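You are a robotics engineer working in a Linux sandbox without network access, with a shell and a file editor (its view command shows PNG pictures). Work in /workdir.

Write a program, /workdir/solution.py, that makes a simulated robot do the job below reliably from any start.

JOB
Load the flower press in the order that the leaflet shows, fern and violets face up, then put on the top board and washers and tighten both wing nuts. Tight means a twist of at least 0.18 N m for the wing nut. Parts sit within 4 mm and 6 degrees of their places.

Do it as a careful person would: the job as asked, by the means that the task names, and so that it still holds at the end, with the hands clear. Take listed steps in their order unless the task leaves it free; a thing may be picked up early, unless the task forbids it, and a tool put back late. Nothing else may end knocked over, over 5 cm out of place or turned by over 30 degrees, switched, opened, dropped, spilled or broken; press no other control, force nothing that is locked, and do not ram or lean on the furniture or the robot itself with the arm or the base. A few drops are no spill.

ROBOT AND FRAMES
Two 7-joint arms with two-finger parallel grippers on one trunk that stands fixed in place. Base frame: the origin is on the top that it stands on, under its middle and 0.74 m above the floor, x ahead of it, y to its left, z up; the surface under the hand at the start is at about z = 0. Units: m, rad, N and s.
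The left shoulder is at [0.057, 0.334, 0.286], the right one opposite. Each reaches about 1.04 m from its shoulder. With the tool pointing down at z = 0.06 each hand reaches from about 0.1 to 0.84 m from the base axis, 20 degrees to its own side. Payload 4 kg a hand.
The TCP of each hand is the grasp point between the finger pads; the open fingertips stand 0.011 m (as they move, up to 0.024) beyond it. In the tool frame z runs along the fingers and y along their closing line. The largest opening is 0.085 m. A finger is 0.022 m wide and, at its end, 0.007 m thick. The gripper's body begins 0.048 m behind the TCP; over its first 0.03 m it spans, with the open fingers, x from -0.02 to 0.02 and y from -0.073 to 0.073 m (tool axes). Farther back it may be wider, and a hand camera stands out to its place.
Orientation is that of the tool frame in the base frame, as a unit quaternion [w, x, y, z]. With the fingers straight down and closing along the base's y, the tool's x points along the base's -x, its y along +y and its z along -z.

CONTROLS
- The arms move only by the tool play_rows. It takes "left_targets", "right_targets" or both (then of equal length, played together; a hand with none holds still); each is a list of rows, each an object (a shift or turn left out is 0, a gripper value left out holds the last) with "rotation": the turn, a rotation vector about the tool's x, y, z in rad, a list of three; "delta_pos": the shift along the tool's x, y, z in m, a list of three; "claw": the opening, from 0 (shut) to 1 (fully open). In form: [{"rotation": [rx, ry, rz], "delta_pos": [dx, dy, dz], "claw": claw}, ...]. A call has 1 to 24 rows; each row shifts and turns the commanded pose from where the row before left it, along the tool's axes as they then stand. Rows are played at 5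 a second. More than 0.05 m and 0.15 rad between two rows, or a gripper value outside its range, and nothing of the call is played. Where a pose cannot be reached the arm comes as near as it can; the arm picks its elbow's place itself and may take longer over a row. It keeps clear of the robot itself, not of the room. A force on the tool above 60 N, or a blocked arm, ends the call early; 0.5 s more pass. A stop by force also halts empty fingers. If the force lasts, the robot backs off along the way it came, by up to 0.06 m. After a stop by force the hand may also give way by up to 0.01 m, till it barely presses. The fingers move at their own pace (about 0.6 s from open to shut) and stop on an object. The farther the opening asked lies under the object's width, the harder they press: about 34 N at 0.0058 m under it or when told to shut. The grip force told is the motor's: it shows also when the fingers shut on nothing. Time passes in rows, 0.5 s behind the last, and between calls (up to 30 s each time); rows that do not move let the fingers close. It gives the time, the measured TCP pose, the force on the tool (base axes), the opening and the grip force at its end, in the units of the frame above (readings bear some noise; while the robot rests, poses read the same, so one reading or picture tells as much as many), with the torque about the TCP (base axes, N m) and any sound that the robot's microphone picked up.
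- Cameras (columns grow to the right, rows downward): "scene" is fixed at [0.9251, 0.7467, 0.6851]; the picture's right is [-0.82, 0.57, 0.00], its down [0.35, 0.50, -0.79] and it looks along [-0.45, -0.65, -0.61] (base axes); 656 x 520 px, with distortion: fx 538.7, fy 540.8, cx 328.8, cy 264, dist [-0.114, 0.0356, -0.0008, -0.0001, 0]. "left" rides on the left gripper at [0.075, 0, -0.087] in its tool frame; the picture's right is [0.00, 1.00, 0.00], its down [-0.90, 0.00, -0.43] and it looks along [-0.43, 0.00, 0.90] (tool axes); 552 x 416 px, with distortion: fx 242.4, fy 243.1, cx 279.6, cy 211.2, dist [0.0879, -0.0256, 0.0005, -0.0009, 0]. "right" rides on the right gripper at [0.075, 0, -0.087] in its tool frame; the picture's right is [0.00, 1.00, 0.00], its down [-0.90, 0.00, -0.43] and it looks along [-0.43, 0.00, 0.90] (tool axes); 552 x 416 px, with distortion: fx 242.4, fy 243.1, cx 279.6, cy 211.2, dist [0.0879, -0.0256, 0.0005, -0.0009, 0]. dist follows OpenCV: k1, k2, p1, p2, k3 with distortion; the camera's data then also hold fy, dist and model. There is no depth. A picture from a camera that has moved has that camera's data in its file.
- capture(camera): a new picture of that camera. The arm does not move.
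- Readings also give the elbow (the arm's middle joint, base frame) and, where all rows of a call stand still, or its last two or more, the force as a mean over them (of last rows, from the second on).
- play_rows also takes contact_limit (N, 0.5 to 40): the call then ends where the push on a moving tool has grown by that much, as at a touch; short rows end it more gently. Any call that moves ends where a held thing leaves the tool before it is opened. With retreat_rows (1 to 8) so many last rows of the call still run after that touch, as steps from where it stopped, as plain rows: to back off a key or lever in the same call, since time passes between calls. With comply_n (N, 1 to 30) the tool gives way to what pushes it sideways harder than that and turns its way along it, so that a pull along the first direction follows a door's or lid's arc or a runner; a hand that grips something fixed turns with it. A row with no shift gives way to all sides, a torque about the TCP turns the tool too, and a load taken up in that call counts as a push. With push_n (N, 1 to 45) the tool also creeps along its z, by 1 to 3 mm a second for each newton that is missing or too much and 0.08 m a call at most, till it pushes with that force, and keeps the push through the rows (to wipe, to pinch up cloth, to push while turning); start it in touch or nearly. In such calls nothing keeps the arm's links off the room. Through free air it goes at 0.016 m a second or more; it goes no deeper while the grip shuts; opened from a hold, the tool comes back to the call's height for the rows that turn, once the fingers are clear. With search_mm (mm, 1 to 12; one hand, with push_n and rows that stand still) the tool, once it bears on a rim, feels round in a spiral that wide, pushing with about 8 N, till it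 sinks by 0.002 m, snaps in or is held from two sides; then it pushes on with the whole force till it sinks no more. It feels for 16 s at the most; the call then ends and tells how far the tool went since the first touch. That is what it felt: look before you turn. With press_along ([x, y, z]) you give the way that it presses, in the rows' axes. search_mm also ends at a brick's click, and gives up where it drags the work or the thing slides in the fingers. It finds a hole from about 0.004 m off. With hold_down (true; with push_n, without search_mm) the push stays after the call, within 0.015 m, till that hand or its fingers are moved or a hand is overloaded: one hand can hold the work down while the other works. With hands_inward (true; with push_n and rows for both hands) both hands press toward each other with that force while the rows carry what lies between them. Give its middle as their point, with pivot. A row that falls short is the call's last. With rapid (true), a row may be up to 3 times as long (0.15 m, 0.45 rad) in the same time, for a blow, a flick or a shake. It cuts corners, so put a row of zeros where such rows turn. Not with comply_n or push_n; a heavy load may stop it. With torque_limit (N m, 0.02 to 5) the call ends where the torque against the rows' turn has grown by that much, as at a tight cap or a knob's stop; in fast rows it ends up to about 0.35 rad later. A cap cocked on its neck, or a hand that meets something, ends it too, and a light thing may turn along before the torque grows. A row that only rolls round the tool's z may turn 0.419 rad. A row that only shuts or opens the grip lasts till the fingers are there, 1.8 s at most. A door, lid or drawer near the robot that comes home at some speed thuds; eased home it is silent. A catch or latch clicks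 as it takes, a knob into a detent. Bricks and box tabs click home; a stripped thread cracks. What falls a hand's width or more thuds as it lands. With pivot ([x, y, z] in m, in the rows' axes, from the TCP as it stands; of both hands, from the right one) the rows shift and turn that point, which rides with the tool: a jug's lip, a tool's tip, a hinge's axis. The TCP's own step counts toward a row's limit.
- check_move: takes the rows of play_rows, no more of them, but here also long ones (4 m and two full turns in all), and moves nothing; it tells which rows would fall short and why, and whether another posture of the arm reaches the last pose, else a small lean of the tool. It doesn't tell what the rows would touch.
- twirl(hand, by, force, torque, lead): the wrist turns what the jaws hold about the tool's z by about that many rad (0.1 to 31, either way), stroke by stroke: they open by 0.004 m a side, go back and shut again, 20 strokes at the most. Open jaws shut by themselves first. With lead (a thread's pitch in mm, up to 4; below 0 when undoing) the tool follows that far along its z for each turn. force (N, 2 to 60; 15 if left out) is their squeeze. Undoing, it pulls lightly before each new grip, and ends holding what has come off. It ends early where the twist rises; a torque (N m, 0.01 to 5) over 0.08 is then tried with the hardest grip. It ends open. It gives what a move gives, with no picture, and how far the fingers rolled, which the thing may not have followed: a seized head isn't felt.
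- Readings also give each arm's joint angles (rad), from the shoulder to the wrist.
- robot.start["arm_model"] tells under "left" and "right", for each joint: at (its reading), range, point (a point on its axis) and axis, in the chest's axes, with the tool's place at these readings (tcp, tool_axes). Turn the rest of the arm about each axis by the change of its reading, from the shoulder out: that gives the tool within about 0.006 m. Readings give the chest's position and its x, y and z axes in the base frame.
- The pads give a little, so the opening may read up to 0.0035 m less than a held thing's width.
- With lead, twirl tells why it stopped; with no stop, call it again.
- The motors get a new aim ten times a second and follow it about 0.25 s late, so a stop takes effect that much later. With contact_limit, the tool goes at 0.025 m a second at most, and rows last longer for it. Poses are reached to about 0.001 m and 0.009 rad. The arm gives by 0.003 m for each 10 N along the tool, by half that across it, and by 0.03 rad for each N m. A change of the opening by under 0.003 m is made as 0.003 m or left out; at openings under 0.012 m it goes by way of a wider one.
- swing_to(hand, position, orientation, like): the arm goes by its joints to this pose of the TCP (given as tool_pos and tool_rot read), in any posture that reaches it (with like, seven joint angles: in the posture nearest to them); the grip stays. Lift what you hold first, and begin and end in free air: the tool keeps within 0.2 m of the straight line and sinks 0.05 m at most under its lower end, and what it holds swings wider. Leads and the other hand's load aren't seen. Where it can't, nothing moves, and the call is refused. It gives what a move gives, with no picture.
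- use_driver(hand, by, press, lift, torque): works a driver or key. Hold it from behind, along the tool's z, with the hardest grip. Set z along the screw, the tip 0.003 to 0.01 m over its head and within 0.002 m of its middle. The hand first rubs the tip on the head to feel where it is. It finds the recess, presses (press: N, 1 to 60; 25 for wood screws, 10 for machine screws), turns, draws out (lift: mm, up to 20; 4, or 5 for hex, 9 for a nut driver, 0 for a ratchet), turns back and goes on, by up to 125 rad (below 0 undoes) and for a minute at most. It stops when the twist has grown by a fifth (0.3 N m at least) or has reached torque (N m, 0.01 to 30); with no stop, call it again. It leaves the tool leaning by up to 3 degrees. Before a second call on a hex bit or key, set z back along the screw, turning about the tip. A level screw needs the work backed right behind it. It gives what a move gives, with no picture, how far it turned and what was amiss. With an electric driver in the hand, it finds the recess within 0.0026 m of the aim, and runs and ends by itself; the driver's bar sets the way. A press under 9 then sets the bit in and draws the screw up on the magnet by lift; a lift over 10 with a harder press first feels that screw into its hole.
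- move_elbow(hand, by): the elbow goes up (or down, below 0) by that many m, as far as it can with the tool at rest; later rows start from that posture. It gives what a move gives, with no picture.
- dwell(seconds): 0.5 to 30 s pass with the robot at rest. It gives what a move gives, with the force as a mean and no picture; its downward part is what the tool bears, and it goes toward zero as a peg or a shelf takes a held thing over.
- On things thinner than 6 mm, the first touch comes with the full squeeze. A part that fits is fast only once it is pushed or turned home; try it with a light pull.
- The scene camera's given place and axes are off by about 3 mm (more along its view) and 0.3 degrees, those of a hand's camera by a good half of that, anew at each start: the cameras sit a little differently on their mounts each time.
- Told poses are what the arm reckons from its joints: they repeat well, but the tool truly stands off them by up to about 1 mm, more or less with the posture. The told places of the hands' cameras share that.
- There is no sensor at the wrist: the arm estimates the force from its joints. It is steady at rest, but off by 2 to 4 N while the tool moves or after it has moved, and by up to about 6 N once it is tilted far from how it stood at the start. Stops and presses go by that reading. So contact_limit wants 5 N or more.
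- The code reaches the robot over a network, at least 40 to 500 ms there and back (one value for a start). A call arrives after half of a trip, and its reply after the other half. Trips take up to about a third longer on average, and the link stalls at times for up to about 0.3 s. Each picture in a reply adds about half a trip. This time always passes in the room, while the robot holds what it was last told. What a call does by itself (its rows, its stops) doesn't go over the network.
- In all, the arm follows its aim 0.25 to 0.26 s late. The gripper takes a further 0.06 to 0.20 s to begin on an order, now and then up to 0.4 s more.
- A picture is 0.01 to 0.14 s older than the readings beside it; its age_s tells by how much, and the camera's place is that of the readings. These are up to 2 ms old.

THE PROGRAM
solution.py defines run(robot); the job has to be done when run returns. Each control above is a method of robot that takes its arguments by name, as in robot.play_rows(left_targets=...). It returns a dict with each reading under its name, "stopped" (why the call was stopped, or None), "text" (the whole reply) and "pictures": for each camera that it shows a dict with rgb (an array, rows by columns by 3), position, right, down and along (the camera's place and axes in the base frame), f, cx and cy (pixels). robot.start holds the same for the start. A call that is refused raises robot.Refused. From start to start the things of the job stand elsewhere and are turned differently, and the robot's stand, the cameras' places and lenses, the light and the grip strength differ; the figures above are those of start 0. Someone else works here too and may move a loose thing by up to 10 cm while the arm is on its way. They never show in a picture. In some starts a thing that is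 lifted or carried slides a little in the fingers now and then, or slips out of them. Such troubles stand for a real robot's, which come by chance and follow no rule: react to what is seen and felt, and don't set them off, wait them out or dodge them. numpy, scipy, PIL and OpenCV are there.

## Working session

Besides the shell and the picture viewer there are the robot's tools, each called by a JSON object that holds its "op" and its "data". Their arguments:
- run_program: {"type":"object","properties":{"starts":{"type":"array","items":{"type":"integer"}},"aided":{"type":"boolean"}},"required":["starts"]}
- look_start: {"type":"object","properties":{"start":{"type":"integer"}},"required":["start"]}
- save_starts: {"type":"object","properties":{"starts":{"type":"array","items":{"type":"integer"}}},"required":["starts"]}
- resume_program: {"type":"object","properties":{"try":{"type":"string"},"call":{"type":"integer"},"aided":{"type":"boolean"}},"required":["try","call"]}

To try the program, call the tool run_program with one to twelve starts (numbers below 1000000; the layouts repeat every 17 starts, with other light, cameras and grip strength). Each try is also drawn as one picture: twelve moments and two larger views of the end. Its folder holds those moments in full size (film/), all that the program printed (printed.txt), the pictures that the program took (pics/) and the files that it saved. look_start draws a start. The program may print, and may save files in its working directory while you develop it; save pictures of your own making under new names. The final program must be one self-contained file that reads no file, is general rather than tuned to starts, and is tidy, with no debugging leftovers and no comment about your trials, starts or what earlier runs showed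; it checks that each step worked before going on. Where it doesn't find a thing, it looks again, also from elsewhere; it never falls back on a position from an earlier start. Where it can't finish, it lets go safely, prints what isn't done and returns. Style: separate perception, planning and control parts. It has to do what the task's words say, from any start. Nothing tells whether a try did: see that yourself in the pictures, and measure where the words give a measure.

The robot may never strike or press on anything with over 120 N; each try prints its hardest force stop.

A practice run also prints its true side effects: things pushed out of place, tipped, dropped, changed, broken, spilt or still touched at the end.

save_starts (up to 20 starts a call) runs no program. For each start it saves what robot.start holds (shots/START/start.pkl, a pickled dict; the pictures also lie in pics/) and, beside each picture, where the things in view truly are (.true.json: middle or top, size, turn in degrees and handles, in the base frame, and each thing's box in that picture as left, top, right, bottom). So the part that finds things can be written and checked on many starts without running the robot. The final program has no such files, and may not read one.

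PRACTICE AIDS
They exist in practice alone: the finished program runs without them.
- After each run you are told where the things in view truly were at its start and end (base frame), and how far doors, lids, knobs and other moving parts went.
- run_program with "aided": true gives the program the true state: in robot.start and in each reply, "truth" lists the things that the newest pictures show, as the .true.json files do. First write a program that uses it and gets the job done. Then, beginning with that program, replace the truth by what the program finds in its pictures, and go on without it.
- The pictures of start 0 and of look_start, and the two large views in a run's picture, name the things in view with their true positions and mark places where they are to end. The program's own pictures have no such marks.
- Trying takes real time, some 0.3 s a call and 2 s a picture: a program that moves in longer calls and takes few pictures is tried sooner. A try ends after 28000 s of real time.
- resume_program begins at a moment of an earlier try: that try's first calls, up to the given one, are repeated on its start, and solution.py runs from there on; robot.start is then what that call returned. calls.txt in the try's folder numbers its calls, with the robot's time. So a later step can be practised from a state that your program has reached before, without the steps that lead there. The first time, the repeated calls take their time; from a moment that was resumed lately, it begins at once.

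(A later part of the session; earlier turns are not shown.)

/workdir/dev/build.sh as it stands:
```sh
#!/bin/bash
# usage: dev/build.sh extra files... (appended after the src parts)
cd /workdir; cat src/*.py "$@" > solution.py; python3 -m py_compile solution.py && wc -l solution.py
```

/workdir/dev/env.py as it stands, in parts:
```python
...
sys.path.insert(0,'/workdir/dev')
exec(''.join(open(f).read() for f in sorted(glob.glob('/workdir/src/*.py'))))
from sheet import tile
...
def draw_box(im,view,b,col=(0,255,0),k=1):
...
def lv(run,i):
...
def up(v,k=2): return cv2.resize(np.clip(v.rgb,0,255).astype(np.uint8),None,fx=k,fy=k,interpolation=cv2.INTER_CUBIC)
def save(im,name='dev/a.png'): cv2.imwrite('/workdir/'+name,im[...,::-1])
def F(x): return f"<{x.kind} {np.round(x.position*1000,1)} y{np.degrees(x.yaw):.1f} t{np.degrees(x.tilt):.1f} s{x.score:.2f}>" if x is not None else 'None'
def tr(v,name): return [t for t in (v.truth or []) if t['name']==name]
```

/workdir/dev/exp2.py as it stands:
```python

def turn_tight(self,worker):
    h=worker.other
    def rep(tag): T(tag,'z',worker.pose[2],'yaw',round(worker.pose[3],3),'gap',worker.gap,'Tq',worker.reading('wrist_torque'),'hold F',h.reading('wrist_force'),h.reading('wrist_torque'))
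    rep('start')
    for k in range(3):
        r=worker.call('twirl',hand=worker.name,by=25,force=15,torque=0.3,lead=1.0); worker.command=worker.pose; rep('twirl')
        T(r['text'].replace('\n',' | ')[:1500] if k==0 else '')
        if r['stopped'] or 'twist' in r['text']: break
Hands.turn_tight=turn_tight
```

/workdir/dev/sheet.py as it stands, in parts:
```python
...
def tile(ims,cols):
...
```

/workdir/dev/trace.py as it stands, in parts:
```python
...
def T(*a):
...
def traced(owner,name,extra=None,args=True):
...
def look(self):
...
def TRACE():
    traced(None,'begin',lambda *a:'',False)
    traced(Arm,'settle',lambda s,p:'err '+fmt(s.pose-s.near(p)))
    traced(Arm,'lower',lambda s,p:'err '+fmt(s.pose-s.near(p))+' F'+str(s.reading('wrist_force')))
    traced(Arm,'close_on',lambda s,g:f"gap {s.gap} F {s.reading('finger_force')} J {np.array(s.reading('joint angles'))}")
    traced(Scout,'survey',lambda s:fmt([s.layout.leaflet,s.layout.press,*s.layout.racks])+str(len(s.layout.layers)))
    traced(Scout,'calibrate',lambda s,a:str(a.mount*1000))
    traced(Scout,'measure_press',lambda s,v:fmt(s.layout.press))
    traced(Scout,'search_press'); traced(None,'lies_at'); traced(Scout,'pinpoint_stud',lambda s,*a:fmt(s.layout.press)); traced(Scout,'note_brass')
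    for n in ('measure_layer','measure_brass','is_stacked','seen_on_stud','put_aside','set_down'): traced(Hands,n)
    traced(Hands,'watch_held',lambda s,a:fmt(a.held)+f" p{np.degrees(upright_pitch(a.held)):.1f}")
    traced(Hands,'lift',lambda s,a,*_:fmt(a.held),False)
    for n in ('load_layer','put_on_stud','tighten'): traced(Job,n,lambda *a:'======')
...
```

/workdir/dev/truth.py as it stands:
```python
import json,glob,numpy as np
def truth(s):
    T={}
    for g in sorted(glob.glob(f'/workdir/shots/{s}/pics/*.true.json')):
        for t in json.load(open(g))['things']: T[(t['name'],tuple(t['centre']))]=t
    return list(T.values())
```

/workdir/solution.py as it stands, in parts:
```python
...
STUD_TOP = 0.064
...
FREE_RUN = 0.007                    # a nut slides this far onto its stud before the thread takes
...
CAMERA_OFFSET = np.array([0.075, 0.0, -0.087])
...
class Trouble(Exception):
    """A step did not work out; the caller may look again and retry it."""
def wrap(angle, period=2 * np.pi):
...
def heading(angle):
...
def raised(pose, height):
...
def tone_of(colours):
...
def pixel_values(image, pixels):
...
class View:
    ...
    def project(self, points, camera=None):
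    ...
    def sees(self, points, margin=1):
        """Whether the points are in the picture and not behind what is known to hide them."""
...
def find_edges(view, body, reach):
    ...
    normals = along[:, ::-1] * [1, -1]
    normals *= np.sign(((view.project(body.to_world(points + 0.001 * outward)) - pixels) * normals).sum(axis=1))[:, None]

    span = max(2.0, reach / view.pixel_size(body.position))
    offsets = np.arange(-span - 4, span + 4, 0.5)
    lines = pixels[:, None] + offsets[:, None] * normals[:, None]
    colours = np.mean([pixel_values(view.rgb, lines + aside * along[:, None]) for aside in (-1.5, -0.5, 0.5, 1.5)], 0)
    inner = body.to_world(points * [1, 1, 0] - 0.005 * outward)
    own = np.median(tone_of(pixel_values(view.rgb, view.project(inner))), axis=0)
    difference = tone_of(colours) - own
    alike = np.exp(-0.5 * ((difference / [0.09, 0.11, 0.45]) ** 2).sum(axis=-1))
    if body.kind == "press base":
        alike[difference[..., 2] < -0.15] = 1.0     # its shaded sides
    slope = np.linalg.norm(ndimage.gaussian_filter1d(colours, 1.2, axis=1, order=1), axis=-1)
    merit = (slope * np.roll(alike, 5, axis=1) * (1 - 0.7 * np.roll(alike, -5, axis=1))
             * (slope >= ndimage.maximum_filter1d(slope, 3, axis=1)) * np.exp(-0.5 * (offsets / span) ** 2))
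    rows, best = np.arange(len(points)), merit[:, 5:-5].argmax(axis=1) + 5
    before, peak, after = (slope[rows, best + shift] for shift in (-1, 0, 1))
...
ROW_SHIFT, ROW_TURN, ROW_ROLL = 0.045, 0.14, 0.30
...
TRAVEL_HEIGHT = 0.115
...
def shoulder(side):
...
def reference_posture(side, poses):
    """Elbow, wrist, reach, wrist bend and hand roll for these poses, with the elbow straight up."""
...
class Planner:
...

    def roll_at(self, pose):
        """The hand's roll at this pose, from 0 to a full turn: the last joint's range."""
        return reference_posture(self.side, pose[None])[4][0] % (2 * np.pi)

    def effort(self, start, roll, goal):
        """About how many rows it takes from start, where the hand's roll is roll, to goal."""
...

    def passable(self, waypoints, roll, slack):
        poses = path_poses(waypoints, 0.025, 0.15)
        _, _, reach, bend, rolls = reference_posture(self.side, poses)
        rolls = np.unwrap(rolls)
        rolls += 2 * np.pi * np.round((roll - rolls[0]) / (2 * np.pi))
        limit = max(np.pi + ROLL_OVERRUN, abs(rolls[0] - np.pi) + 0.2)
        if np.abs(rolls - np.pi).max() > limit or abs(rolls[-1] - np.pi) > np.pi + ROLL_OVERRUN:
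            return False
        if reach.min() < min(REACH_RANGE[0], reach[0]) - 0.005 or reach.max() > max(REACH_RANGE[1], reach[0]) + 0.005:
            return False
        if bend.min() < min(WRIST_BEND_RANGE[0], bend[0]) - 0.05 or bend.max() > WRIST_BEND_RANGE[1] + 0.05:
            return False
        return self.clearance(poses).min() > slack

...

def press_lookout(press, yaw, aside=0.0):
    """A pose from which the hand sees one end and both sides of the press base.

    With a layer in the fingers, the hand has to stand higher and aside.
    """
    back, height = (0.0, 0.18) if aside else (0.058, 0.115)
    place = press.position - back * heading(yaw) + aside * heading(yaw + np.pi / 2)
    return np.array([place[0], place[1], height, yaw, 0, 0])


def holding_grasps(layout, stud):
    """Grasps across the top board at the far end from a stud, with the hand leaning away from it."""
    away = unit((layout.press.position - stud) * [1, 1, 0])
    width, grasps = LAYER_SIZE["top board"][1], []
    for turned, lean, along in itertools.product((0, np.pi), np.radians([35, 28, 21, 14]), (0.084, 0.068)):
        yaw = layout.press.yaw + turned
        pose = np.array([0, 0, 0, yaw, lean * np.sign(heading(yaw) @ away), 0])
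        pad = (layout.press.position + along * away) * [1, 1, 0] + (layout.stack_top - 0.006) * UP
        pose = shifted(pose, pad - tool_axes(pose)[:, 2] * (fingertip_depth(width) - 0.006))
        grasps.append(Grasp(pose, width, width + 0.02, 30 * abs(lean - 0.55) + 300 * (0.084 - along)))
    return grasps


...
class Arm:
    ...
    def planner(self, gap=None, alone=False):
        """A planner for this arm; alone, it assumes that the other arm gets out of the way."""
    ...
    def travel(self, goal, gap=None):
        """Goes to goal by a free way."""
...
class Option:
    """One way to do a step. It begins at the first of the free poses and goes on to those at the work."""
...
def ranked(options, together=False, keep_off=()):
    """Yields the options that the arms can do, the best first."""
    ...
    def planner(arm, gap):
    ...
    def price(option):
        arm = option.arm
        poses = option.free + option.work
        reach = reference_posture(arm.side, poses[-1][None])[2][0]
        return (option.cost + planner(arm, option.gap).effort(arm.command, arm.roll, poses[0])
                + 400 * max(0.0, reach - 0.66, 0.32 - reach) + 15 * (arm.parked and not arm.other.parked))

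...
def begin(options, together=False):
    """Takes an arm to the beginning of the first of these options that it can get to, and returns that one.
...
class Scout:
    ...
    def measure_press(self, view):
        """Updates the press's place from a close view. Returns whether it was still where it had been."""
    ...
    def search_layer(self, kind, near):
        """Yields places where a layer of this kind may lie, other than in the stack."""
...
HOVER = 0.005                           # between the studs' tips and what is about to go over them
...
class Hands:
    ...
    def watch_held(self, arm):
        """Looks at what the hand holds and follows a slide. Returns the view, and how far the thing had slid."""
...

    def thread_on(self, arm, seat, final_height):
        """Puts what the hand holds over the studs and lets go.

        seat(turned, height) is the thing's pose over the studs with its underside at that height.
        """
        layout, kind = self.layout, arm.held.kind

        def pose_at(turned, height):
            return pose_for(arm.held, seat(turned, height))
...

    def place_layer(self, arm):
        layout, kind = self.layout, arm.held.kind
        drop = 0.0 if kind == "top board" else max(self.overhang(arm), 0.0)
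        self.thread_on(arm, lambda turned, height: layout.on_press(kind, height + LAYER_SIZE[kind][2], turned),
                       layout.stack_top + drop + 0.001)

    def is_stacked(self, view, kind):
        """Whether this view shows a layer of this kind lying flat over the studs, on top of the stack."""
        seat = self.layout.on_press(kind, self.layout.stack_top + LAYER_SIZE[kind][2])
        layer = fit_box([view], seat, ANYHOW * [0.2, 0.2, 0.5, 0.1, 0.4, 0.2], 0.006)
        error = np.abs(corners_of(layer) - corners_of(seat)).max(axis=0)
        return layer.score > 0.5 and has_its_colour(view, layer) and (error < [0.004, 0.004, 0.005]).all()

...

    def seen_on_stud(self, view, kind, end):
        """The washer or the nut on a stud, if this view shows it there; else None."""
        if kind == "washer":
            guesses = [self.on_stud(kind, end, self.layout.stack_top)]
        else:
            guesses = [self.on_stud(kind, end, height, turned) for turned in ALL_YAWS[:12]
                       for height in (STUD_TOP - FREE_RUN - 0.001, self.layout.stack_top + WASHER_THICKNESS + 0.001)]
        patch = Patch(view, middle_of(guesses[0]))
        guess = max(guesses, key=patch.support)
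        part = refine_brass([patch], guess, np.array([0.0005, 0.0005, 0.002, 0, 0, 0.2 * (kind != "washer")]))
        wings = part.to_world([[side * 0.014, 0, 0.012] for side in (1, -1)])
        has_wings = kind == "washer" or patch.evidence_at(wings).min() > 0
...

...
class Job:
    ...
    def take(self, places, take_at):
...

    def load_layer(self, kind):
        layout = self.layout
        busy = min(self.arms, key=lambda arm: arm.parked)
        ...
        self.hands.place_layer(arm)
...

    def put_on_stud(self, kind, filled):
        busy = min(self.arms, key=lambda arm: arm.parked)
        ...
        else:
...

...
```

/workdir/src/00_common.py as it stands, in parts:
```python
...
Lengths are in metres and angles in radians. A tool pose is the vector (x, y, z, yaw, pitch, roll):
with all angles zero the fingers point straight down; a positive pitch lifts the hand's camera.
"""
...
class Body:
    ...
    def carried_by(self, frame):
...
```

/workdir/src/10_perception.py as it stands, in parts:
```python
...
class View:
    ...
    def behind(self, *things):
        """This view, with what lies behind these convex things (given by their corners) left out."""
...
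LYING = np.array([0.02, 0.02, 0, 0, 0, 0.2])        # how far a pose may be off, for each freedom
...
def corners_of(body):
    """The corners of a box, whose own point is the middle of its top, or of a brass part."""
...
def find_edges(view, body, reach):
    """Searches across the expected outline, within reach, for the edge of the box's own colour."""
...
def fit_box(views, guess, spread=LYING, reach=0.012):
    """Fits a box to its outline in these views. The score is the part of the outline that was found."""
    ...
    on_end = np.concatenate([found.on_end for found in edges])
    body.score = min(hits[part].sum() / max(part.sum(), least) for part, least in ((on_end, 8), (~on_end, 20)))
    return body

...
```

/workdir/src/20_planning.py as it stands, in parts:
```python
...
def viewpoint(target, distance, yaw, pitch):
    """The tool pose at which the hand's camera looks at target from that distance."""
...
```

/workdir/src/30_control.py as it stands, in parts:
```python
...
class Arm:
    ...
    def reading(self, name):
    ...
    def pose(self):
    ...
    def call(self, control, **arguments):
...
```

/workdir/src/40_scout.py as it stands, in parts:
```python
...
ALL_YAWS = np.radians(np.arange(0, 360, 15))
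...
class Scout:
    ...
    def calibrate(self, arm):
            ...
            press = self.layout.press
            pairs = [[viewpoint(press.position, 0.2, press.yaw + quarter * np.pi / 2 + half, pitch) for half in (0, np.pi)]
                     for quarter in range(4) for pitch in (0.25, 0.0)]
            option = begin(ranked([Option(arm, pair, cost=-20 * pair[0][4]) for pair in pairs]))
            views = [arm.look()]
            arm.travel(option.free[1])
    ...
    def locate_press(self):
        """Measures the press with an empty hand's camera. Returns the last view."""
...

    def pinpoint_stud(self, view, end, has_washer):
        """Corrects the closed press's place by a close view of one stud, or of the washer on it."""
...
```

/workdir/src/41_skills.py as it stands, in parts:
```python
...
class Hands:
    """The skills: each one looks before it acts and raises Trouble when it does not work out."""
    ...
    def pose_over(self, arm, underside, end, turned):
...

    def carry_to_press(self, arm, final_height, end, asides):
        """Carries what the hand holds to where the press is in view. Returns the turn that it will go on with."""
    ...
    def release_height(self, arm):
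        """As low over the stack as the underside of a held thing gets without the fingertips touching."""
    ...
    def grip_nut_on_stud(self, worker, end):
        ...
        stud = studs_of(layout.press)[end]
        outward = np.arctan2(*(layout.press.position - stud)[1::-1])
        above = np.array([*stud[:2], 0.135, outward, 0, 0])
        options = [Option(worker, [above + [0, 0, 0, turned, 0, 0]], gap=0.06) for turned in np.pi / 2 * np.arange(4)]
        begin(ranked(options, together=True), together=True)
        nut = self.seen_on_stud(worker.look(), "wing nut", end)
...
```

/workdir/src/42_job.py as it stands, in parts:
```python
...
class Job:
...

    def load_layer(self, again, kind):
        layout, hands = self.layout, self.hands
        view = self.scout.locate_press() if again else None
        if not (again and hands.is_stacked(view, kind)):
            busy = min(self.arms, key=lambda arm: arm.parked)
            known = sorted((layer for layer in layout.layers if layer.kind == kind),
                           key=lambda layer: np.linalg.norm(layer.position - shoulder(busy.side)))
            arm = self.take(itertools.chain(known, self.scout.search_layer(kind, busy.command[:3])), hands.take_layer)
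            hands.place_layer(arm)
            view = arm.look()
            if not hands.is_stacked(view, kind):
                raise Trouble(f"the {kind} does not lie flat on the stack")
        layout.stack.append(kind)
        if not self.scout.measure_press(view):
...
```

```bash
cd /workdir; cat > dev/ed.py <<'EOF'
def sub(path,old,new,count=1):
    s=open(path).read(); assert s.count(old)>=1,(path,old[:60]); open(path,'w').write(s.replace(old,new,count))
def between(path,a,b,new):
    s=open(path).read(); i=s.index(a); j=s.index(b,i+1) if b else len(s); open(path,'w').write(s[:i]+new+s[j:])
C,P,B,PL,GR,CT,SC,SK,JB=('/workdir/src/'+n+'.py' for n in '00_common 10_perception 11_brass 20_planning 21_grasps 30_control 40_scout 41_skills 42_job'.split())
TR='/workdir/dev/trace.py'
EOF
python3 - <<'EOF'
import sys; sys.path.insert(0,'dev')
from ed import *
between(GR,'def press_lookout','def holding_grasps','''def press_lookout(press, yaw):
    """A pose along the press from which the hand sees both its sides and at least one end."""
    return np.array([*press.position[:2], TRAVEL_HEIGHT, yaw, 0, 0])


def cross_lookouts(press):
    """Poses across the press, from which the hand sees both its ends past a held layer."""
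    return [np.array([*(press.position - back * heading(yaw))[:2], 0.15, yaw, 0, 0])
            for back in (CAMERA_OFFSET[0], 0.045) for yaw in (press.yaw + np.pi / 2, press.yaw - np.pi / 2)]


''')
sub(P,'''    own = np.median(tone_of(pixel_values(view.rgb, view.project(inner))), axis=0)
''','''    inner = inner[view.sees(inner)] if view.sees(inner).sum() > 4 else inner
    own = np.median(tone_of(pixel_values(view.rgb, view.project(inner))), axis=0)
''')
sub(CT,'''        reach = reference_posture(arm.side, poses[-1][None])[2][0]
        return (option.cost + planner(arm, option.gap).effort(arm.command, arm.roll, poses[0])
                + 400''','''        reach = reference_posture(arm.side, poses[-1][None])[2][0]
        return (option.cost + planner(arm, option.gap).effort(arm.command, arm.roll, option.free or poses[:1])
                + 400''')
between(PL,'    def roll_at','    def passable','''    def effort(self, start, roll, goals):
        """About how many rows it takes from start, where the hand's roll is roll, through these goals.

        The roll runs from 0 to a full turn, which is the last joint's range.
        """
        rolls = reference_posture(self.side, np.array(goals))[4] % (2 * np.pi)
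        legs = np.diff([start, *goals], axis=0)
        swings = np.hypot(np.diff(rolls, prepend=roll), legs[:, 4])
        cramped = max(0.0, np.abs(rolls - np.pi).max() - 2.5)
        return np.maximum(np.linalg.norm(legs[:, :3], axis=1) / ROW_SHIFT, swings / ROW_TURN).sum() + 25 * cramped

''')
between(SK,'    def carry_to_press','    def thread_on','''    def carry_to_press(self, arm, final_height, end):
        """Measures the press and brings what the hand holds above it. Returns the turn that it will go on with."""
        for _ in range(3):
            press, options = self.layout.press, []
            for turned in np.pi / 2 * np.arange(4):
                hover, down = (self.pose_over(arm, height, end, turned) for height in (STUD_TOP + HOVER, final_height))
                if abs(wrap(hover[3] - press.yaw, np.pi)) < np.pi / 4:
                    outward = end is not None and heading(hover[3]) @ (hover[:3] - press.position) > 0
                    lookouts = cross_lookouts(press) if end is None else [press_lookout(press, hover[3])]
                    options += [Option(arm, [lookout, raised(hover, 0.025)], [hover, down],
                                       10 * outward + 6 * (rank > 1), detail=turned) for rank, lookout in enumerate(lookouts)]
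            turned = begin(ranked(options)).detail
            if self.scout.measure_press(self.watch_held(arm)[0]):
                arm.travel(self.pose_over(arm, STUD_TOP + HOVER + 0.025, end, turned))
                return turned
            if self.layout.press is press:
                break
        raise Trouble("the press is not where it was")

''')
between(SK,'    def place_layer','    def seen_on_stud','''    def place_layer(self, arm):
        turned = self.carry_to_press(arm, self.release_height(arm), None)
        self.thread_on(arm, self.release_height(arm), None, turned)

    def place_brass(self, arm, end):
        is_nut = arm.held.kind == "wing nut"
        final_height = STUD_TOP - FREE_RUN - 0.002 if is_nut else self.release_height(arm)
        turned = self.carry_to_press(arm, final_height, end)
        self.scout.pinpoint_stud(self.watch_held(arm)[0], end, is_nut)
        self.thread_on(arm, final_height, end, turned)

''')
sub(SC,'''    def pinpoint_stud''','''    def note_stacked(self, view, kind):
        """Adds a layer of this kind to the stack if the view shows it lying flat on top. Returns whether it does."""
        layout, press = self.layout, self.layout.press
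        layout.stack.append(kind)
        check = has_its_colour if kind == "top board" else lies_at
        if self.measure_press(view) and check(view, layout.top_of_press):
            return True
        layout.stack.pop()
        layout.press = press
        return False

    def pinpoint_stud''')
between(JB,'    def load_layer','    def put_on_stud','''    def load_layer(self, again, kind):
        layout, scout = self.layout, self.scout
        if again and scout.note_stacked(scout.locate_press(), kind):
            return
        busy = min(self.arms, key=lambda arm: arm.parked)
        known = sorted((layer for layer in layout.layers if layer.kind == kind),
                       key=lambda layer: np.linalg.norm(layer.position - shoulder(busy.side)))
        arm = self.take(itertools.chain(known, scout.search_layer(kind, busy.command[:3])), self.hands.take_layer)
        self.hands.place_layer(arm)
        if not scout.note_stacked(arm.look(), kind):
            raise Trouble(f"the {kind} does not lie flat on the stack")

''')
sub(TR,"'is_stacked',","")
sub(TR,"traced(None,'lies_at');","traced(Scout,'note_stacked');")
EOF
dev/build.sh dev/trace.py dev/exp2.py; python3 -c "
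import ast,builtins
src=open('solution.py').read(); t=ast.parse(src)
defs={n.id for n in ast.walk(t) if isinstance(n,ast.Name) and isinstance(n.ctx,ast.Store)}|{n.name for n in ast.walk(t) if isinstance(n,(ast.FunctionDef,ast.ClassDef,ast.ExceptHandler))}|{a.arg for a in ast.walk(t) if isinstance(a,ast.arg)}|{(a.asname or a.name) for n in ast.walk(t) if isinstance(n,(ast.Import,ast.ImportFrom)) for a in n.names}
print({n.id for n in ast.walk(t) if isinstance(n,ast.Name) and isinstance(n.ctx,ast.Load)}-defs-set(dir(builtins)))
"; cat > dev/lint.py <<'EOF'
import ast,builtins,glob,re
src=''.join(open(f).read() for f in sorted(glob.glob('/workdir/src/*.py'))); t=ast.parse(src)
store={n.id for n in ast.walk(t) if isinstance(n,ast.Name) and isinstance(n.ctx,ast.Store)}
fn={n.name for n in ast.walk(t) if isinstance(n,(ast.FunctionDef,ast.ClassDef))}
defs=store|fn|{n.name for n in ast.walk(t) if isinstance(n,ast.ExceptHandler)}|{a.arg for a in ast.walk(t) if isinstance(a,ast.arg)}
imps={(a.asname or a.name) for n in ast.walk(t) if isinstance(n,(ast.Import,ast.ImportFrom)) for a in n.names}
load={n.id for n in ast.walk(t) if isinstance(n,ast.Name) and isinstance(n.ctx,ast.Load)}
attrs={n.attr for n in ast.walk(t) if isinstance(n,ast.Attribute) and isinstance(n.ctx,ast.Load)}
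sattrs={n.attr for n in ast.walk(t) if isinstance(n,ast.Attribute) and isinstance(n.ctx,ast.Store)}
print('undefined',load-defs-imps-set(dir(builtins))); print('unused',(store|fn|imps)-load-attrs-{'_','run','__init__'})
own={n.attr for n in ast.walk(t) if isinstance(n,ast.Attribute) and ast.unparse(n.value).split('.')[-1] in('self','arm','scout','hands','layout','worker','holder','other','view','planner')}
print('unknown attrs',own-fn-sattrs-store); print('long lines',sum(len(l)>120 for l in src.split('\n')))
EOF
python3 dev/lint.py
```

```text
2084 solution.py
set()
undefined set()
unused {'NUT_HEIGHT', 'THREAD_PITCH', 'CAMERA_DOWN_PITCH', 'ROW_ROLL'}
unknown attrs {'turn_tight'}
long lines 18
```

```bash
cd /workdir; cat > dev/exp2.py <<'EOF'

def turn_tight(self,worker):
    h=worker.other
    def rep(tag): T(tag,'z',worker.pose[2],'yaw',round(worker.pose[3],3),'gap',worker.gap,'Tq',worker.reading('wrist_torque'),'hold F',h.reading('wrist_force'),h.reading('wrist_torque'))
    rep('start')
    for k in range(4):
        r=worker.call('twirl',hand=worker.name,by=31,force=15,torque=0.25,lead=1.0); worker.command=worker.pose; rep('twirl')
        T([k for k in r if not k.startswith(('left','right','chest'))], r['text'].replace('\n',' | ')[:700])
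        worker.look()
        if r['stopped'] or 'twist' in r['text'].replace('no twist',''): break
Hands.turn_tight=turn_tight
EOF
dev/build.sh dev/trace.py dev/exp2.py
```

```text
2085 solution.py
```

{"op": "run_program", "data": {"starts": [5,3,0,8], "aided": true}}

```text
start 5: the program ran to its end; ended at 75 s after 35 calls; force stops 0; side effects: none; picture: runs/012_start5/film.png
truly, at the start (base frame, m): press base middle [0.418, -0.006, 0.032], turned 112.0 degrees; vent card middle [0.353, -0.261, 0.016], turned 43.0 degrees; fern blotter middle [0.599, 0.203, 0.015], turned 48.0 degrees; cover blotter middle [0.242, -0.141, 0.015], turned 43.0 degrees; vent card middle [0.186, -0.08, 0.016], turned 43.0 degrees; violet blotter middle [0.298, -0.201, 0.015], turned 43.0 degrees; cover blotter middle [0.722, 0.094, 0.015], turned 48.0 degrees; vent card middle [0.66, 0.149, 0.016], turned 48.0 degrees; top board middle [0.538, 0.258, 0.02], turned 48.0 degrees; washer middle [0.144, -0.233, 0.015], turned 43.0 degrees; washer middle [0.689, 0.303, 0.015], turned 48.0 degrees; wing nut middle [0.199, -0.291, 0.016], turned 133.0 degrees; wing nut middle [0.749, 0.249, 0.016], turned 138.0 degrees; right sheet rack middle [0.647, 0.195, 0.009], turned 48.0 degrees; flower press leaflet middle [0.227, 0.2, 0.133], turned 42.0 degrees; left sheet rack middle [0.251, -0.188, 0.009], turned 43.0 degrees
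truly, at the end (base frame, m): press base middle [0.418, -0.006, 0.032], turned 112.0 degrees; vent card middle [0.353, -0.261, 0.016], turned 43.0 degrees; fern blotter middle [0.599, 0.203, 0.015], turned 48.0 degrees; cover blotter middle [0.242, -0.141, 0.015], turned 43.0 degrees; vent card middle [0.186, -0.08, 0.016], turned 43.0 degrees; violet blotter middle [0.298, -0.201, 0.015], turned 43.0 degrees; cover blotter middle [0.722, 0.094, 0.015], turned 48.0 degrees; vent card middle [0.66, 0.149, 0.016], turned 48.0 degrees; top board middle [0.538, 0.258, 0.02], turned 48.0 degrees; washer middle [0.144, -0.233, 0.015], turned 43.0 degrees; washer middle [0.689, 0.303, 0.015], turned 48.0 degrees; wing nut middle [0.199, -0.291, 0.016], turned 133.0 degrees; wing nut middle [0.749, 0.249, 0.016], turned 138.0 degrees
         ~^^^^^^^^
  File "solution.py", line 1524, in calibrate
    raise Trouble("the press base is not to be seen from close by")
<run_path>.Trouble: the press base is not to be seen from close by

robot time 74.6 cpu 5 pics 10

start 3: the program ran to its end; ended at 128 s after 87 calls; force stops 0; side effects: flower vent2 is still touched; picture: runs/012_start3/film.png
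truly, at the start (base frame, m): press base middle [0.45, -0.02, 0.032], turned 90.0 degrees; vent card middle [0.598, -0.289, 0.016], turned 80.0 degrees; fern blotter middle [0.431, 0.245, 0.015], turned 96.0 degrees; cover blotter middle [0.437, -0.26, 0.015], turned 80.0 degrees; vent card middle [0.356, -0.246, 0.016], turned 80.0 degrees; violet blotter middle [0.518, -0.274, 0.015], turned 80.0 degrees; cover blotter middle [0.595, 0.263, 0.015], turned 96.0 degrees; vent card middle [0.513, 0.254, 0.016], turned 96.0 degrees; top board middle [0.35, 0.237, 0.02], turned 96.0 degrees; washer middle [0.414, -0.392, 0.015], turned 80.0 degrees; washer middle [0.418, 0.379, 0.015], turned 96.0 degrees; wing nut middle [0.515, -0.401, 0.013], turned 78.0 degrees; wing nut middle [0.497, 0.387, 0.016], turned -174.0 degrees; right sheet rack middle [0.469, 0.276, 0.009], turned 96.0 degrees; left sheet rack middle [0.473, -0.293, 0.009], turned 80.0 degrees; flower press leaflet middle [0.17, -0.014, 0.133], turned 92.0 degrees
truly, at the end (base frame, m): press base middle [0.45, -0.02, 0.032], turned 90.0 degrees; vent card middle [0.598, -0.289, 0.016], turned 80.0 degrees; fern blotter middle [0.431, 0.245, 0.015], turned 96.0 degrees; cover blotter middle [0.437, -0.26, 0.015], turned 80.0 degrees; vent card middle [0.36, -0.243, 0.016], turned 80.0 degrees; violet blotter middle [0.518, -0.274, 0.015], turned 80.0 degrees; cover blotter middle [0.595, 0.263, 0.015], turned 96.0 degrees; vent card middle [0.376, -0.021, 0.134], turned 0.0 degrees; top board middle [0.35, 0.237, 0.02], turned 96.0 degrees; washer middle [0.414, -0.392, 0.015], turned 80.0 degrees; washer middle [0.418, 0.379, 0.015], turned 96.0 degrees; wing nut middle [0.516, -0.399, 0.013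], turned 78.0 degrees; wing nut middle [0.497, 0.387, 0.016], turned -174.0 degrees; flower press leaflet middle [0.17, -0.014, 0.133], turned 92.0 degrees; left sheet rack middle [0.473, -0.293, 0.009], turned 80.0 degrees; right sheet rack middle [0.469, 0.276, 0.009], turned 96.0 degrees
Trouble: the press is not where it was.
Trouble: the press is not where it was.
Trouble: the press is not where it was.
do
    self.persist(self.load_layer, kind)
    ~~~~~~~~~~~~^^^^^^^^^^^^^^^^^^^^^^^
  File "solution.py", line 1983, in persist
    raise Trouble("it did not work")
<run_path>.Trouble: it did not work

robot time 127.2 cpu 5 pics 15

start 0: the program ran to its end; ended at 106 s after 79 calls; force stops 0; side effects: flower vent1 is still touched; picture: runs/012_start0/film.png
truly, at the start (base frame, m): press base middle [0.45, 0.08, 0.032], turned 90.0 degrees; vent card middle [0.584, -0.146, 0.016], turned 92.0 degrees; fern blotter middle [0.439, 0.335, 0.015], turned 97.0 degrees; cover blotter middle [0.42, -0.152, 0.015], turned 92.0 degrees; vent card middle [0.338, -0.156, 0.016], turned 92.0 degrees; violet blotter middle [0.502, -0.149, 0.015], turned 92.0 degrees; cover blotter middle [0.601, 0.356, 0.015], turned 97.0 degrees; vent card middle [0.52, 0.345, 0.016], turned 97.0 degrees; top board middle [0.357, 0.324, 0.02], turned 97.0 degrees; washer middle [0.426, -0.286, 0.015], turned 92.0 degrees; washer middle [0.422, 0.468, 0.015], turned 97.0 degrees; wing nut middle [0.496, -0.302, 0.013], turned 64.0 degrees; wing nut middle [0.502, 0.478, 0.016], turned -173.0 degrees; left sheet rack middle [0.462, -0.177, 0.009], turned 92.0 degrees; right sheet rack middle [0.476, 0.366, 0.009], turned 97.0 degrees; flower press leaflet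 middle [0.175, -0.016, 0.133], turned 92.0 degrees
truly, at the end (base frame, m): press base middle [0.45, 0.08, 0.032], turned 90.0 degrees; vent card middle [0.584, -0.146, 0.016], turned 92.0 degrees; fern blotter middle [0.439, 0.335, 0.015], turned 97.0 degrees; cover blotter middle [0.42, -0.152, 0.015], turned 92.0 degrees; vent card middle [0.376, 0.08, 0.134], turned 180.0 degrees; violet blotter middle [0.502, -0.149, 0.015], turned 92.0 degrees; cover blotter middle [0.601, 0.356, 0.015], turned 97.0 degrees; vent card middle [0.52, 0.345, 0.016], turned 97.0 degrees; top board middle [0.357, 0.324, 0.02], turned 97.0 degrees; washer middle [0.426, -0.286, 0.015], turned 92.0 degrees; washer middle [0.422, 0.468, 0.015], turned 97.0 degrees; wing nut middle [0.495, -0.305, 0.012], turned 64.0 degrees; wing nut middle [0.502, 0.478, 0.016], turned -173.0 degrees; flower press leaflet middle [0.175, -0.016, 0.133], turned 92.0 degrees; left sheet rack middle [0.462, -0.177, 0.009], turned 92.0 degrees; right sheet rack middle [0.476, 0.366, 0.009], turned 97.0 degrees
Trouble: the press is not where it was.
Trouble: the press is not where it was.
Trouble: the press is not where it was.
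do
    self.persist(self.load_layer, kind)
    ~~~~~~~~~~~~^^^^^^^^^^^^^^^^^^^^^^^
  File "solution.py", line 1983, in persist
    raise Trouble("it did not work")
<run_path>.Trouble: it did not work

robot time 105.6 cpu 5 pics 15

start 8: the program ran to its end; ended at 122 s after 86 calls; force stops 0; side effects: flower vent1 is still touched; picture: runs/012_start8/film.png
truly, at the start (base frame, m): press base middle [0.426, -0.018, 0.032], turned 110.0 degrees; vent card middle [0.374, -0.245, 0.016], turned 45.0 degrees; fern blotter middle [0.604, 0.223, 0.015], turned 40.0 degrees; cover blotter middle [0.258, -0.129, 0.015], turned 45.0 degrees; vent card middle [0.2, -0.071, 0.016], turned 45.0 degrees; violet blotter middle [0.316, -0.187, 0.015], turned 45.0 degrees; cover blotter middle [0.71, 0.097, 0.015], turned 40.0 degrees; vent card middle [0.657, 0.16, 0.016], turned 40.0 degrees; top board middle [0.552, 0.286, 0.02], turned 40.0 degrees; washer middle [0.164, -0.225, 0.015], turned 45.0 degrees; washer middle [0.707, 0.308, 0.015], turned 40.0 degrees; wing nut middle [0.215, -0.327, 0.007], turned -93.0 degrees; wing nut middle [0.759, 0.247, 0.016], turned 130.0 degrees; flower press leaflet middle [0.274, 0.24, 0.133], turned 45.0 degrees; left sheet rack middle [0.269, -0.177, 0.009], turned 45.0 degrees; right sheet rack middle [0.651, 0.208, 0.009], turned 40.0 degrees
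truly, at the end (base frame, m): press base middle [0.426, -0.018, 0.032], turned 110.0 degrees; vent card middle [0.374, -0.245, 0.016], turned 45.0 degrees; fern blotter middle [0.604, 0.223, 0.015], turned 40.0 degrees; cover blotter middle [0.258, -0.129, 0.015], turned 45.0 degrees; vent card middle [0.356, -0.043, 0.136], turned 20.0 degrees; violet blotter middle [0.316, -0.187, 0.015], turned 45.0 degrees; cover blotter middle [0.71, 0.097, 0.015], turned 40.0 degrees; vent card middle [0.657, 0.16, 0.016], turned 40.0 degrees; top board middle [0.552, 0.286, 0.02], turned 40.0 degrees; washer middle [0.164, -0.225, 0.015], turned 45.0 degrees; washer middle [0.707, 0.308, 0.015], turned 40.0 degrees; wing nut middle [0.215, -0.327, 0.007], turned -93.0 degrees; wing nut middle [0.759, 0.247, 0.016], turned 130.0 degrees; left sheet rack middle [0.269, -0.177, 0.009], turned 45.0 degrees; flower press leaflet middle [0.274, 0.24, 0.133], turned 45.0 degrees; right sheet rack middle [0.651, 0.208, 0.009], turned 40.0 degrees
Trouble: the press is not where it was.
Trouble: the press is not where it was.
Trouble: the press is not where it was.
do
    self.persist(self.load_layer, kind)
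    ~~~~~~~~~~~~^^^^^^^^^^^^^^^^^^^^^^^
  File "solution.py", line 1983, in persist
    raise Trouble("it did not work")
<run_path>.Trouble: it did not work

robot time 122.0 cpu 5 pics 15
```

```bash
cd /workdir; cut -c1-200 runs/012_start5/trace.txt | head -12;  cut -c1-200 runs/012_start0/trace.txt | sed -n 11,24p; cat >> dev/env.py <<'EOF'
def show_edges(v,body,reach=0.006,k=2):
    im=up(v,k); im[cv2.resize(v.hidden,im.shape[1::-1],interpolation=cv2.INTER_NEAREST)>0,2]=200
    e=find_edges(v,body,reach); draw_box(im,v,body,k=k)
    if e:
        for p,w in zip(e.pixels,e.weights): cv2.circle(im,tuple(((p+0.5)*k-0.5).round().astype(int).tolist()),2,(255,int(255*(1-w)),0),-1)
    return im
EOF
cat > /tmp/a.py <<'EOF'
import sys; sys.path.insert(0,'/workdir/dev')
from env import *
ims=[]
for run,i in [('012_start0',6),('012_start8',6),('012_start5',3),('012_start5',4)]:
    v=lv(run,i); print(tr(v,'press base'), F(v.press))
    if v.held: v=v.behind(corners_of(v.held.carried_by(v.tool)))
    b=fit_box([v],v.press,LYING,0.006); print(F(b))
    ims.append(show_edges(v,v.press,k=1.5))
save(tile(ims,2))
EOF
python3 /tmp/a.py
```

```text
  13.0 survey  -> (vent card,fern blotter,cover blotter,vent card,violet blotter,cover blotter,vent card,top board) (<leaflet [291.8 131.4   0. ] y42.3 t60.0 s0.89>,<press base [422.1  -3.7  20. ] y11
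  21.1 begin  -> Opt(left [411.9  -7.8 113.6][382.   0.   0.] c-0) 
  21.1     move_elbow None 
  35.7 search_press  -> None 
  41.9 begin  -> Opt(left [435.3  -1.2 113.6][200.   0.   0.] c-0) 
  55.3 search_press  -> None 
  62.0 begin  -> Opt(left [414.7  -8.8 113.6][380.   0.   0.] c-0) 
  74.6 search_press  -> None 
  74.6 !! calibrate left Trouble the press base is not to be seen from close by
Traceback (most recent call last):
  File "solution.py", line 2070, in run
    try: (G.get('main') or _run)(Spy(robot))
[{'name': 'press base', 'centre': [0.45, 0.08, 0.032], 'size': [0.196, 0.076, 0.063], 'yaw': 90.0, 'tilt': 0, 'foot_top_z': [0.0, 0.063]}] <press base [450.9  80.3  20. ] y90.0 t0.0 s0.00>
<press base [453.3  80.4  20. ] y90.0 t0.0 s0.40>
[{'name': 'press base', 'centre': [0.426, -0.018, 0.032], 'size': [0.196, 0.076, 0.063], 'yaw': 110.0, 'tilt': 0, 'foot_top_z': [0.0, 0.063]}] <press base [425.2 -18.1  20. ] y109.8 t0.0 s0.00>
<press base [428.3 -16.6  20. ] y109.7 t0.0 s0.49>Traceback (most recent call last):
  File "/tmp/a.py", line 5, in <module>
    v=lv(run,i); print(tr(v,'press base'), F(v.press))
                                             ^^^^^^^
AttributeError: 'View' object has no attribute 'press'
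```

View /workdir/dev/a.png

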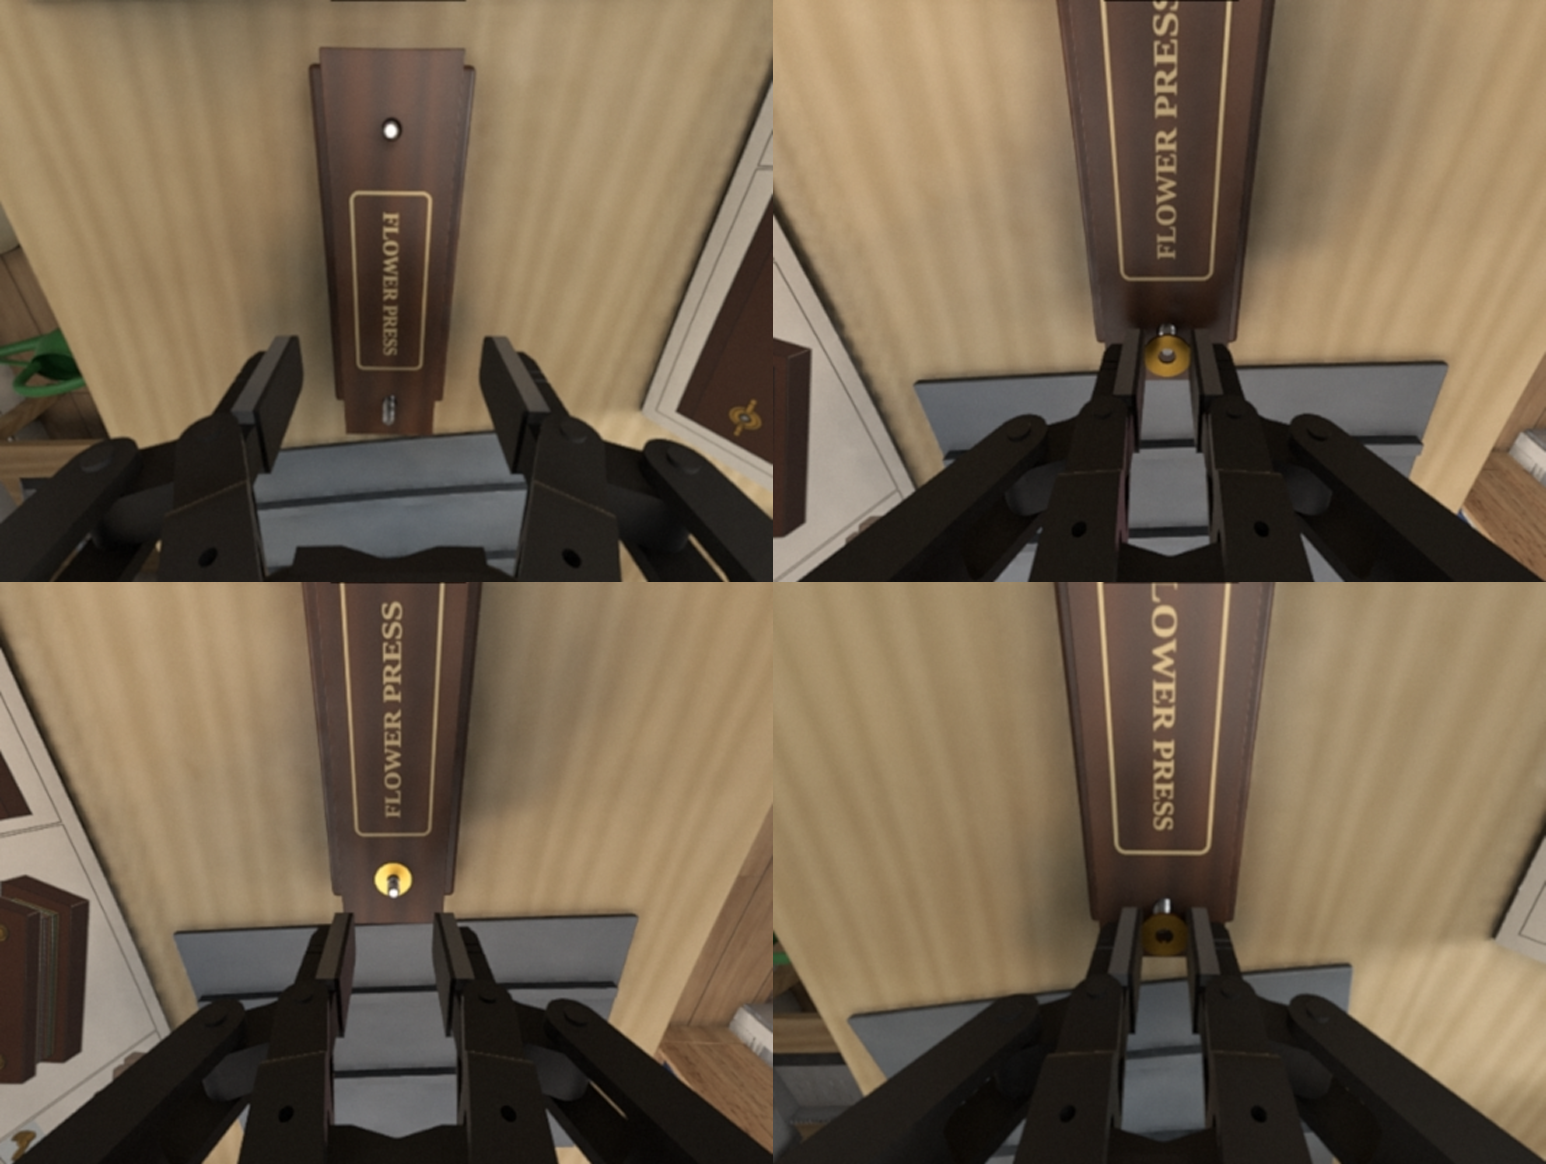

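```bash
cd /workdir; sed -i "s/('012_start5',3),('012_start5',4)/('012_start5',1),('012_start5',2)/" /tmp/a.py; python3 /tmp/a.py
```

```text
[{'name': 'press base', 'centre': [0.45, 0.08, 0.032], 'size': [0.196, 0.076, 0.063], 'yaw': 90.0, 'tilt': 0, 'foot_top_z': [0.0, 0.063]}] <press base [450.9  80.3  20. ] y90.0 t0.0 s0.00>
<press base [453.3  80.4  20. ] y90.0 t0.0 s0.40>
[{'name': 'press base', 'centre': [0.426, -0.018, 0.032], 'size': [0.196, 0.076, 0.063], 'yaw': 110.0, 'tilt': 0, 'foot_top_z': [0.0, 0.063]}] <press base [425.2 -18.1  20. ] y109.8 t0.0 s0.00>
<press base [428.3 -16.6  20. ] y109.7 t0.0 s0.49>
[{'name': 'press base', 'centre': [0.418, -0.006, 0.032], 'size': [0.196, 0.076, 0.063], 'yaw': 112.0, 'tilt': 0, 'foot_top_z': [0.0, 0.063]}] <press base [422.1  -3.7  20. ] y112.0 t0.0 s0.00>
<press base [418.7  -6.1  20. ] y112.1 t0.0 s0.89>
[{'name': 'press base', 'centre': [0.418, -0.006, 0.032], 'size': [0.196, 0.076, 0.063], 'yaw': 112.0, 'tilt': 0, 'foot_top_z': [0.0, 0.063]}] <press base [422.1  -3.7  20. ] y112.0 t0.0 s0.00>
<press base [421.5  -6.9  20. ] y112.1 t0.0 s0.40>
```

View /workdir/dev/a.png

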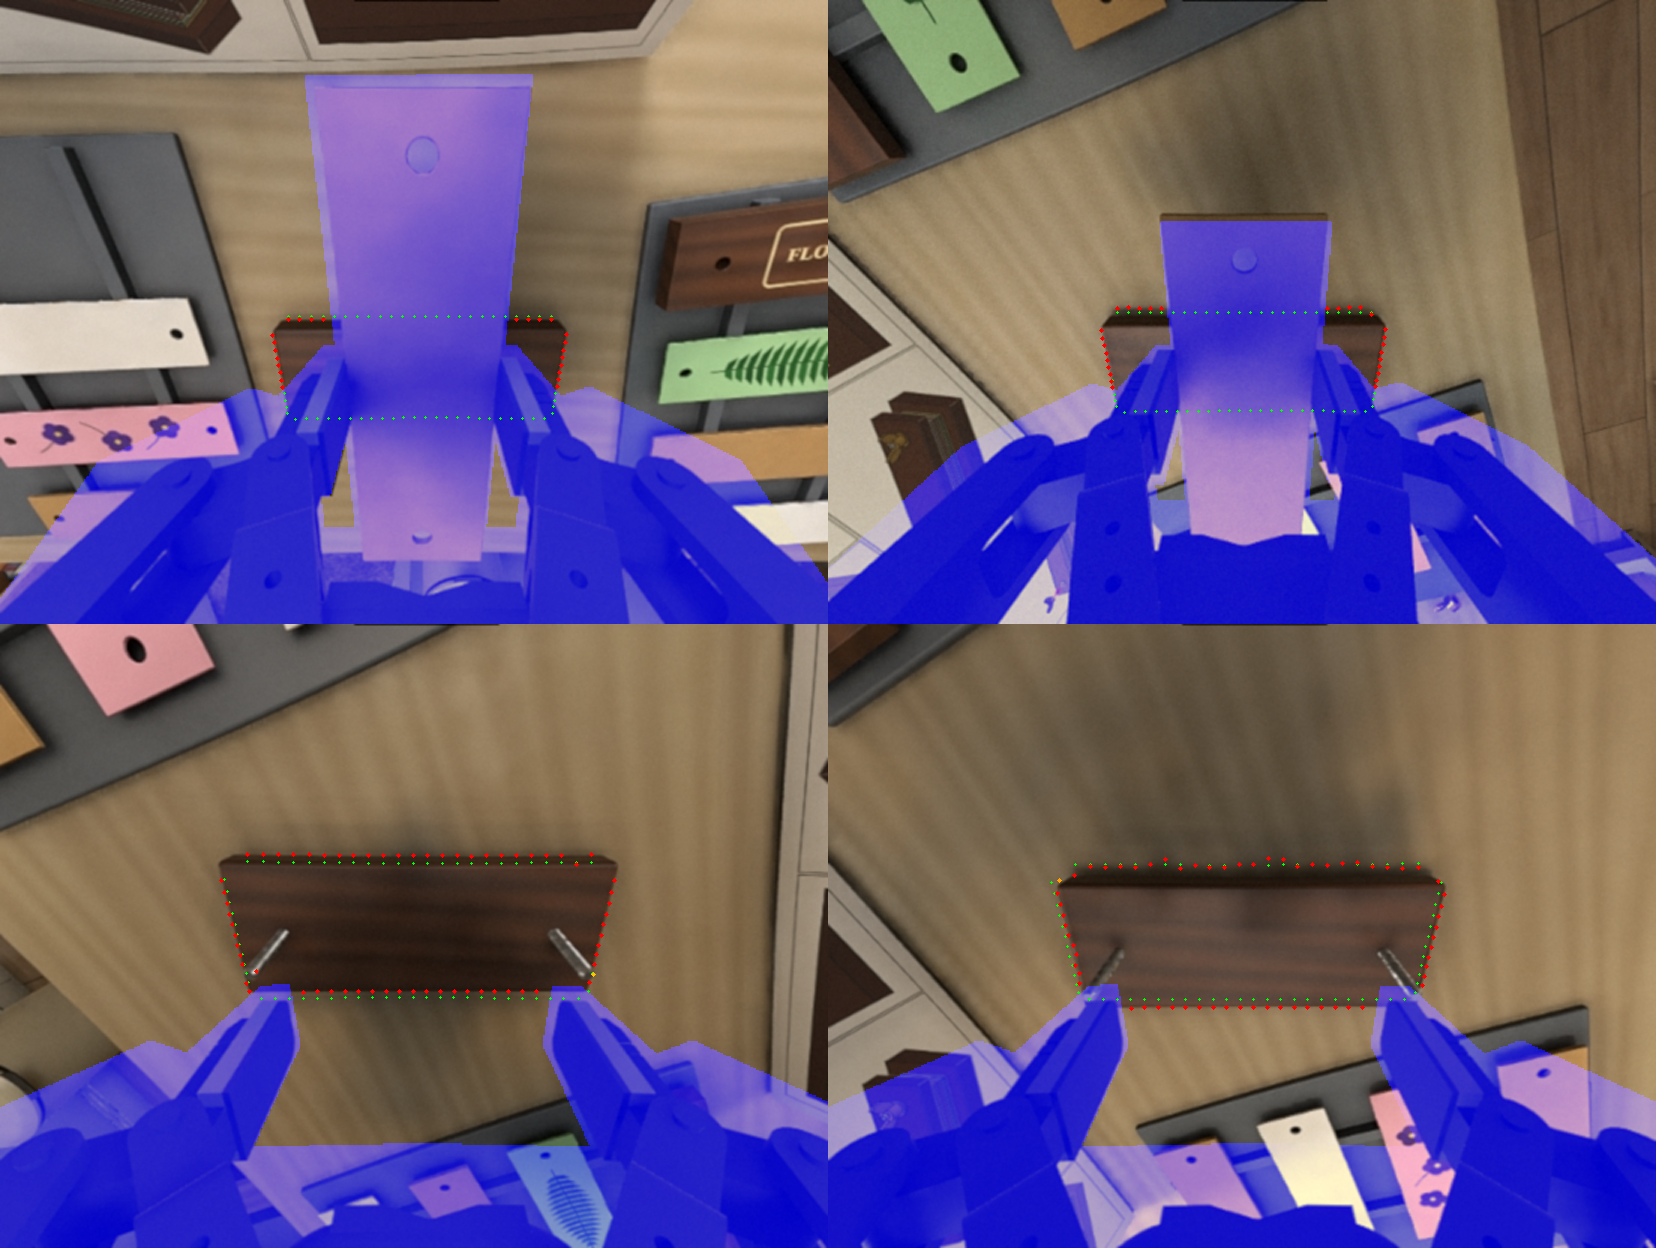

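```bash
cd /workdir; python3 - <<'EOF'
import sys; sys.path.insert(0,'dev')
from ed import *
sub(GR,'(press.position - back * heading(yaw))[:2]','(press.position + back * heading(yaw))[:2]')
sub(SK,'heading(hover[3]) @ (hover[:3] - press.position) > 0','heading(hover[3]) @ (hover[:3] - press.position) < 0')
sub(P,'(~on_end, 20)','(~on_end, 14)')
sub(SC,'''            pairs = [[viewpoint(press.position, 0.2, press.yaw + quarter * np.pi / 2 + half, pitch) for half in (0, np.pi)]
                     for quarter in range(4) for pitch in (0.25, 0.0)]
            option = begin(ranked([Option(arm, pair, cost=-20 * pair[0][4]) for pair in pairs]))
''','''            lookouts = [press_lookout(press, press.yaw + turned) for turned in (0, np.pi)] + cross_lookouts(press)[:2]
            option = begin(ranked([Option(arm, [a, b], cost=30 * np.cos(a[3] - b[3]))
                                   for a, b in itertools.permutations(lookouts, 2)]))
''')
sub(SK,'''        outward = np.arctan2(*(layout.press.position - stud)[1::-1])
        above = np.array([*stud[:2], 0.135, outward, 0, 0])
        options = [Option(worker, [above + [0, 0, 0, turned, 0, 0]], gap=0.06) for turned in np.pi / 2 * np.arange(4)]
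''','''        options = [Option(worker, [np.array([*stud[:2], 0.135, yaw, 0, 0])], gap=0.06) for yaw in ALL_YAWS[::3]]
''')
sub(C,'''with all angles zero the fingers point straight down; a positive pitch lifts the hand's camera.''','''with all angles zero the fingers point straight down and the hand's camera is on the robot's side of
them; a positive pitch lifts that camera.''')
EOF
python3 dev/lint.py; dev/build.sh dev/trace.py dev/exp2.py
```

```text
undefined set()
unused {'ROW_ROLL', 'CAMERA_DOWN_PITCH', 'THREAD_PITCH', 'NUT_HEIGHT'}
unknown attrs {'turn_tight'}
long lines 17
2084 solution.py
```

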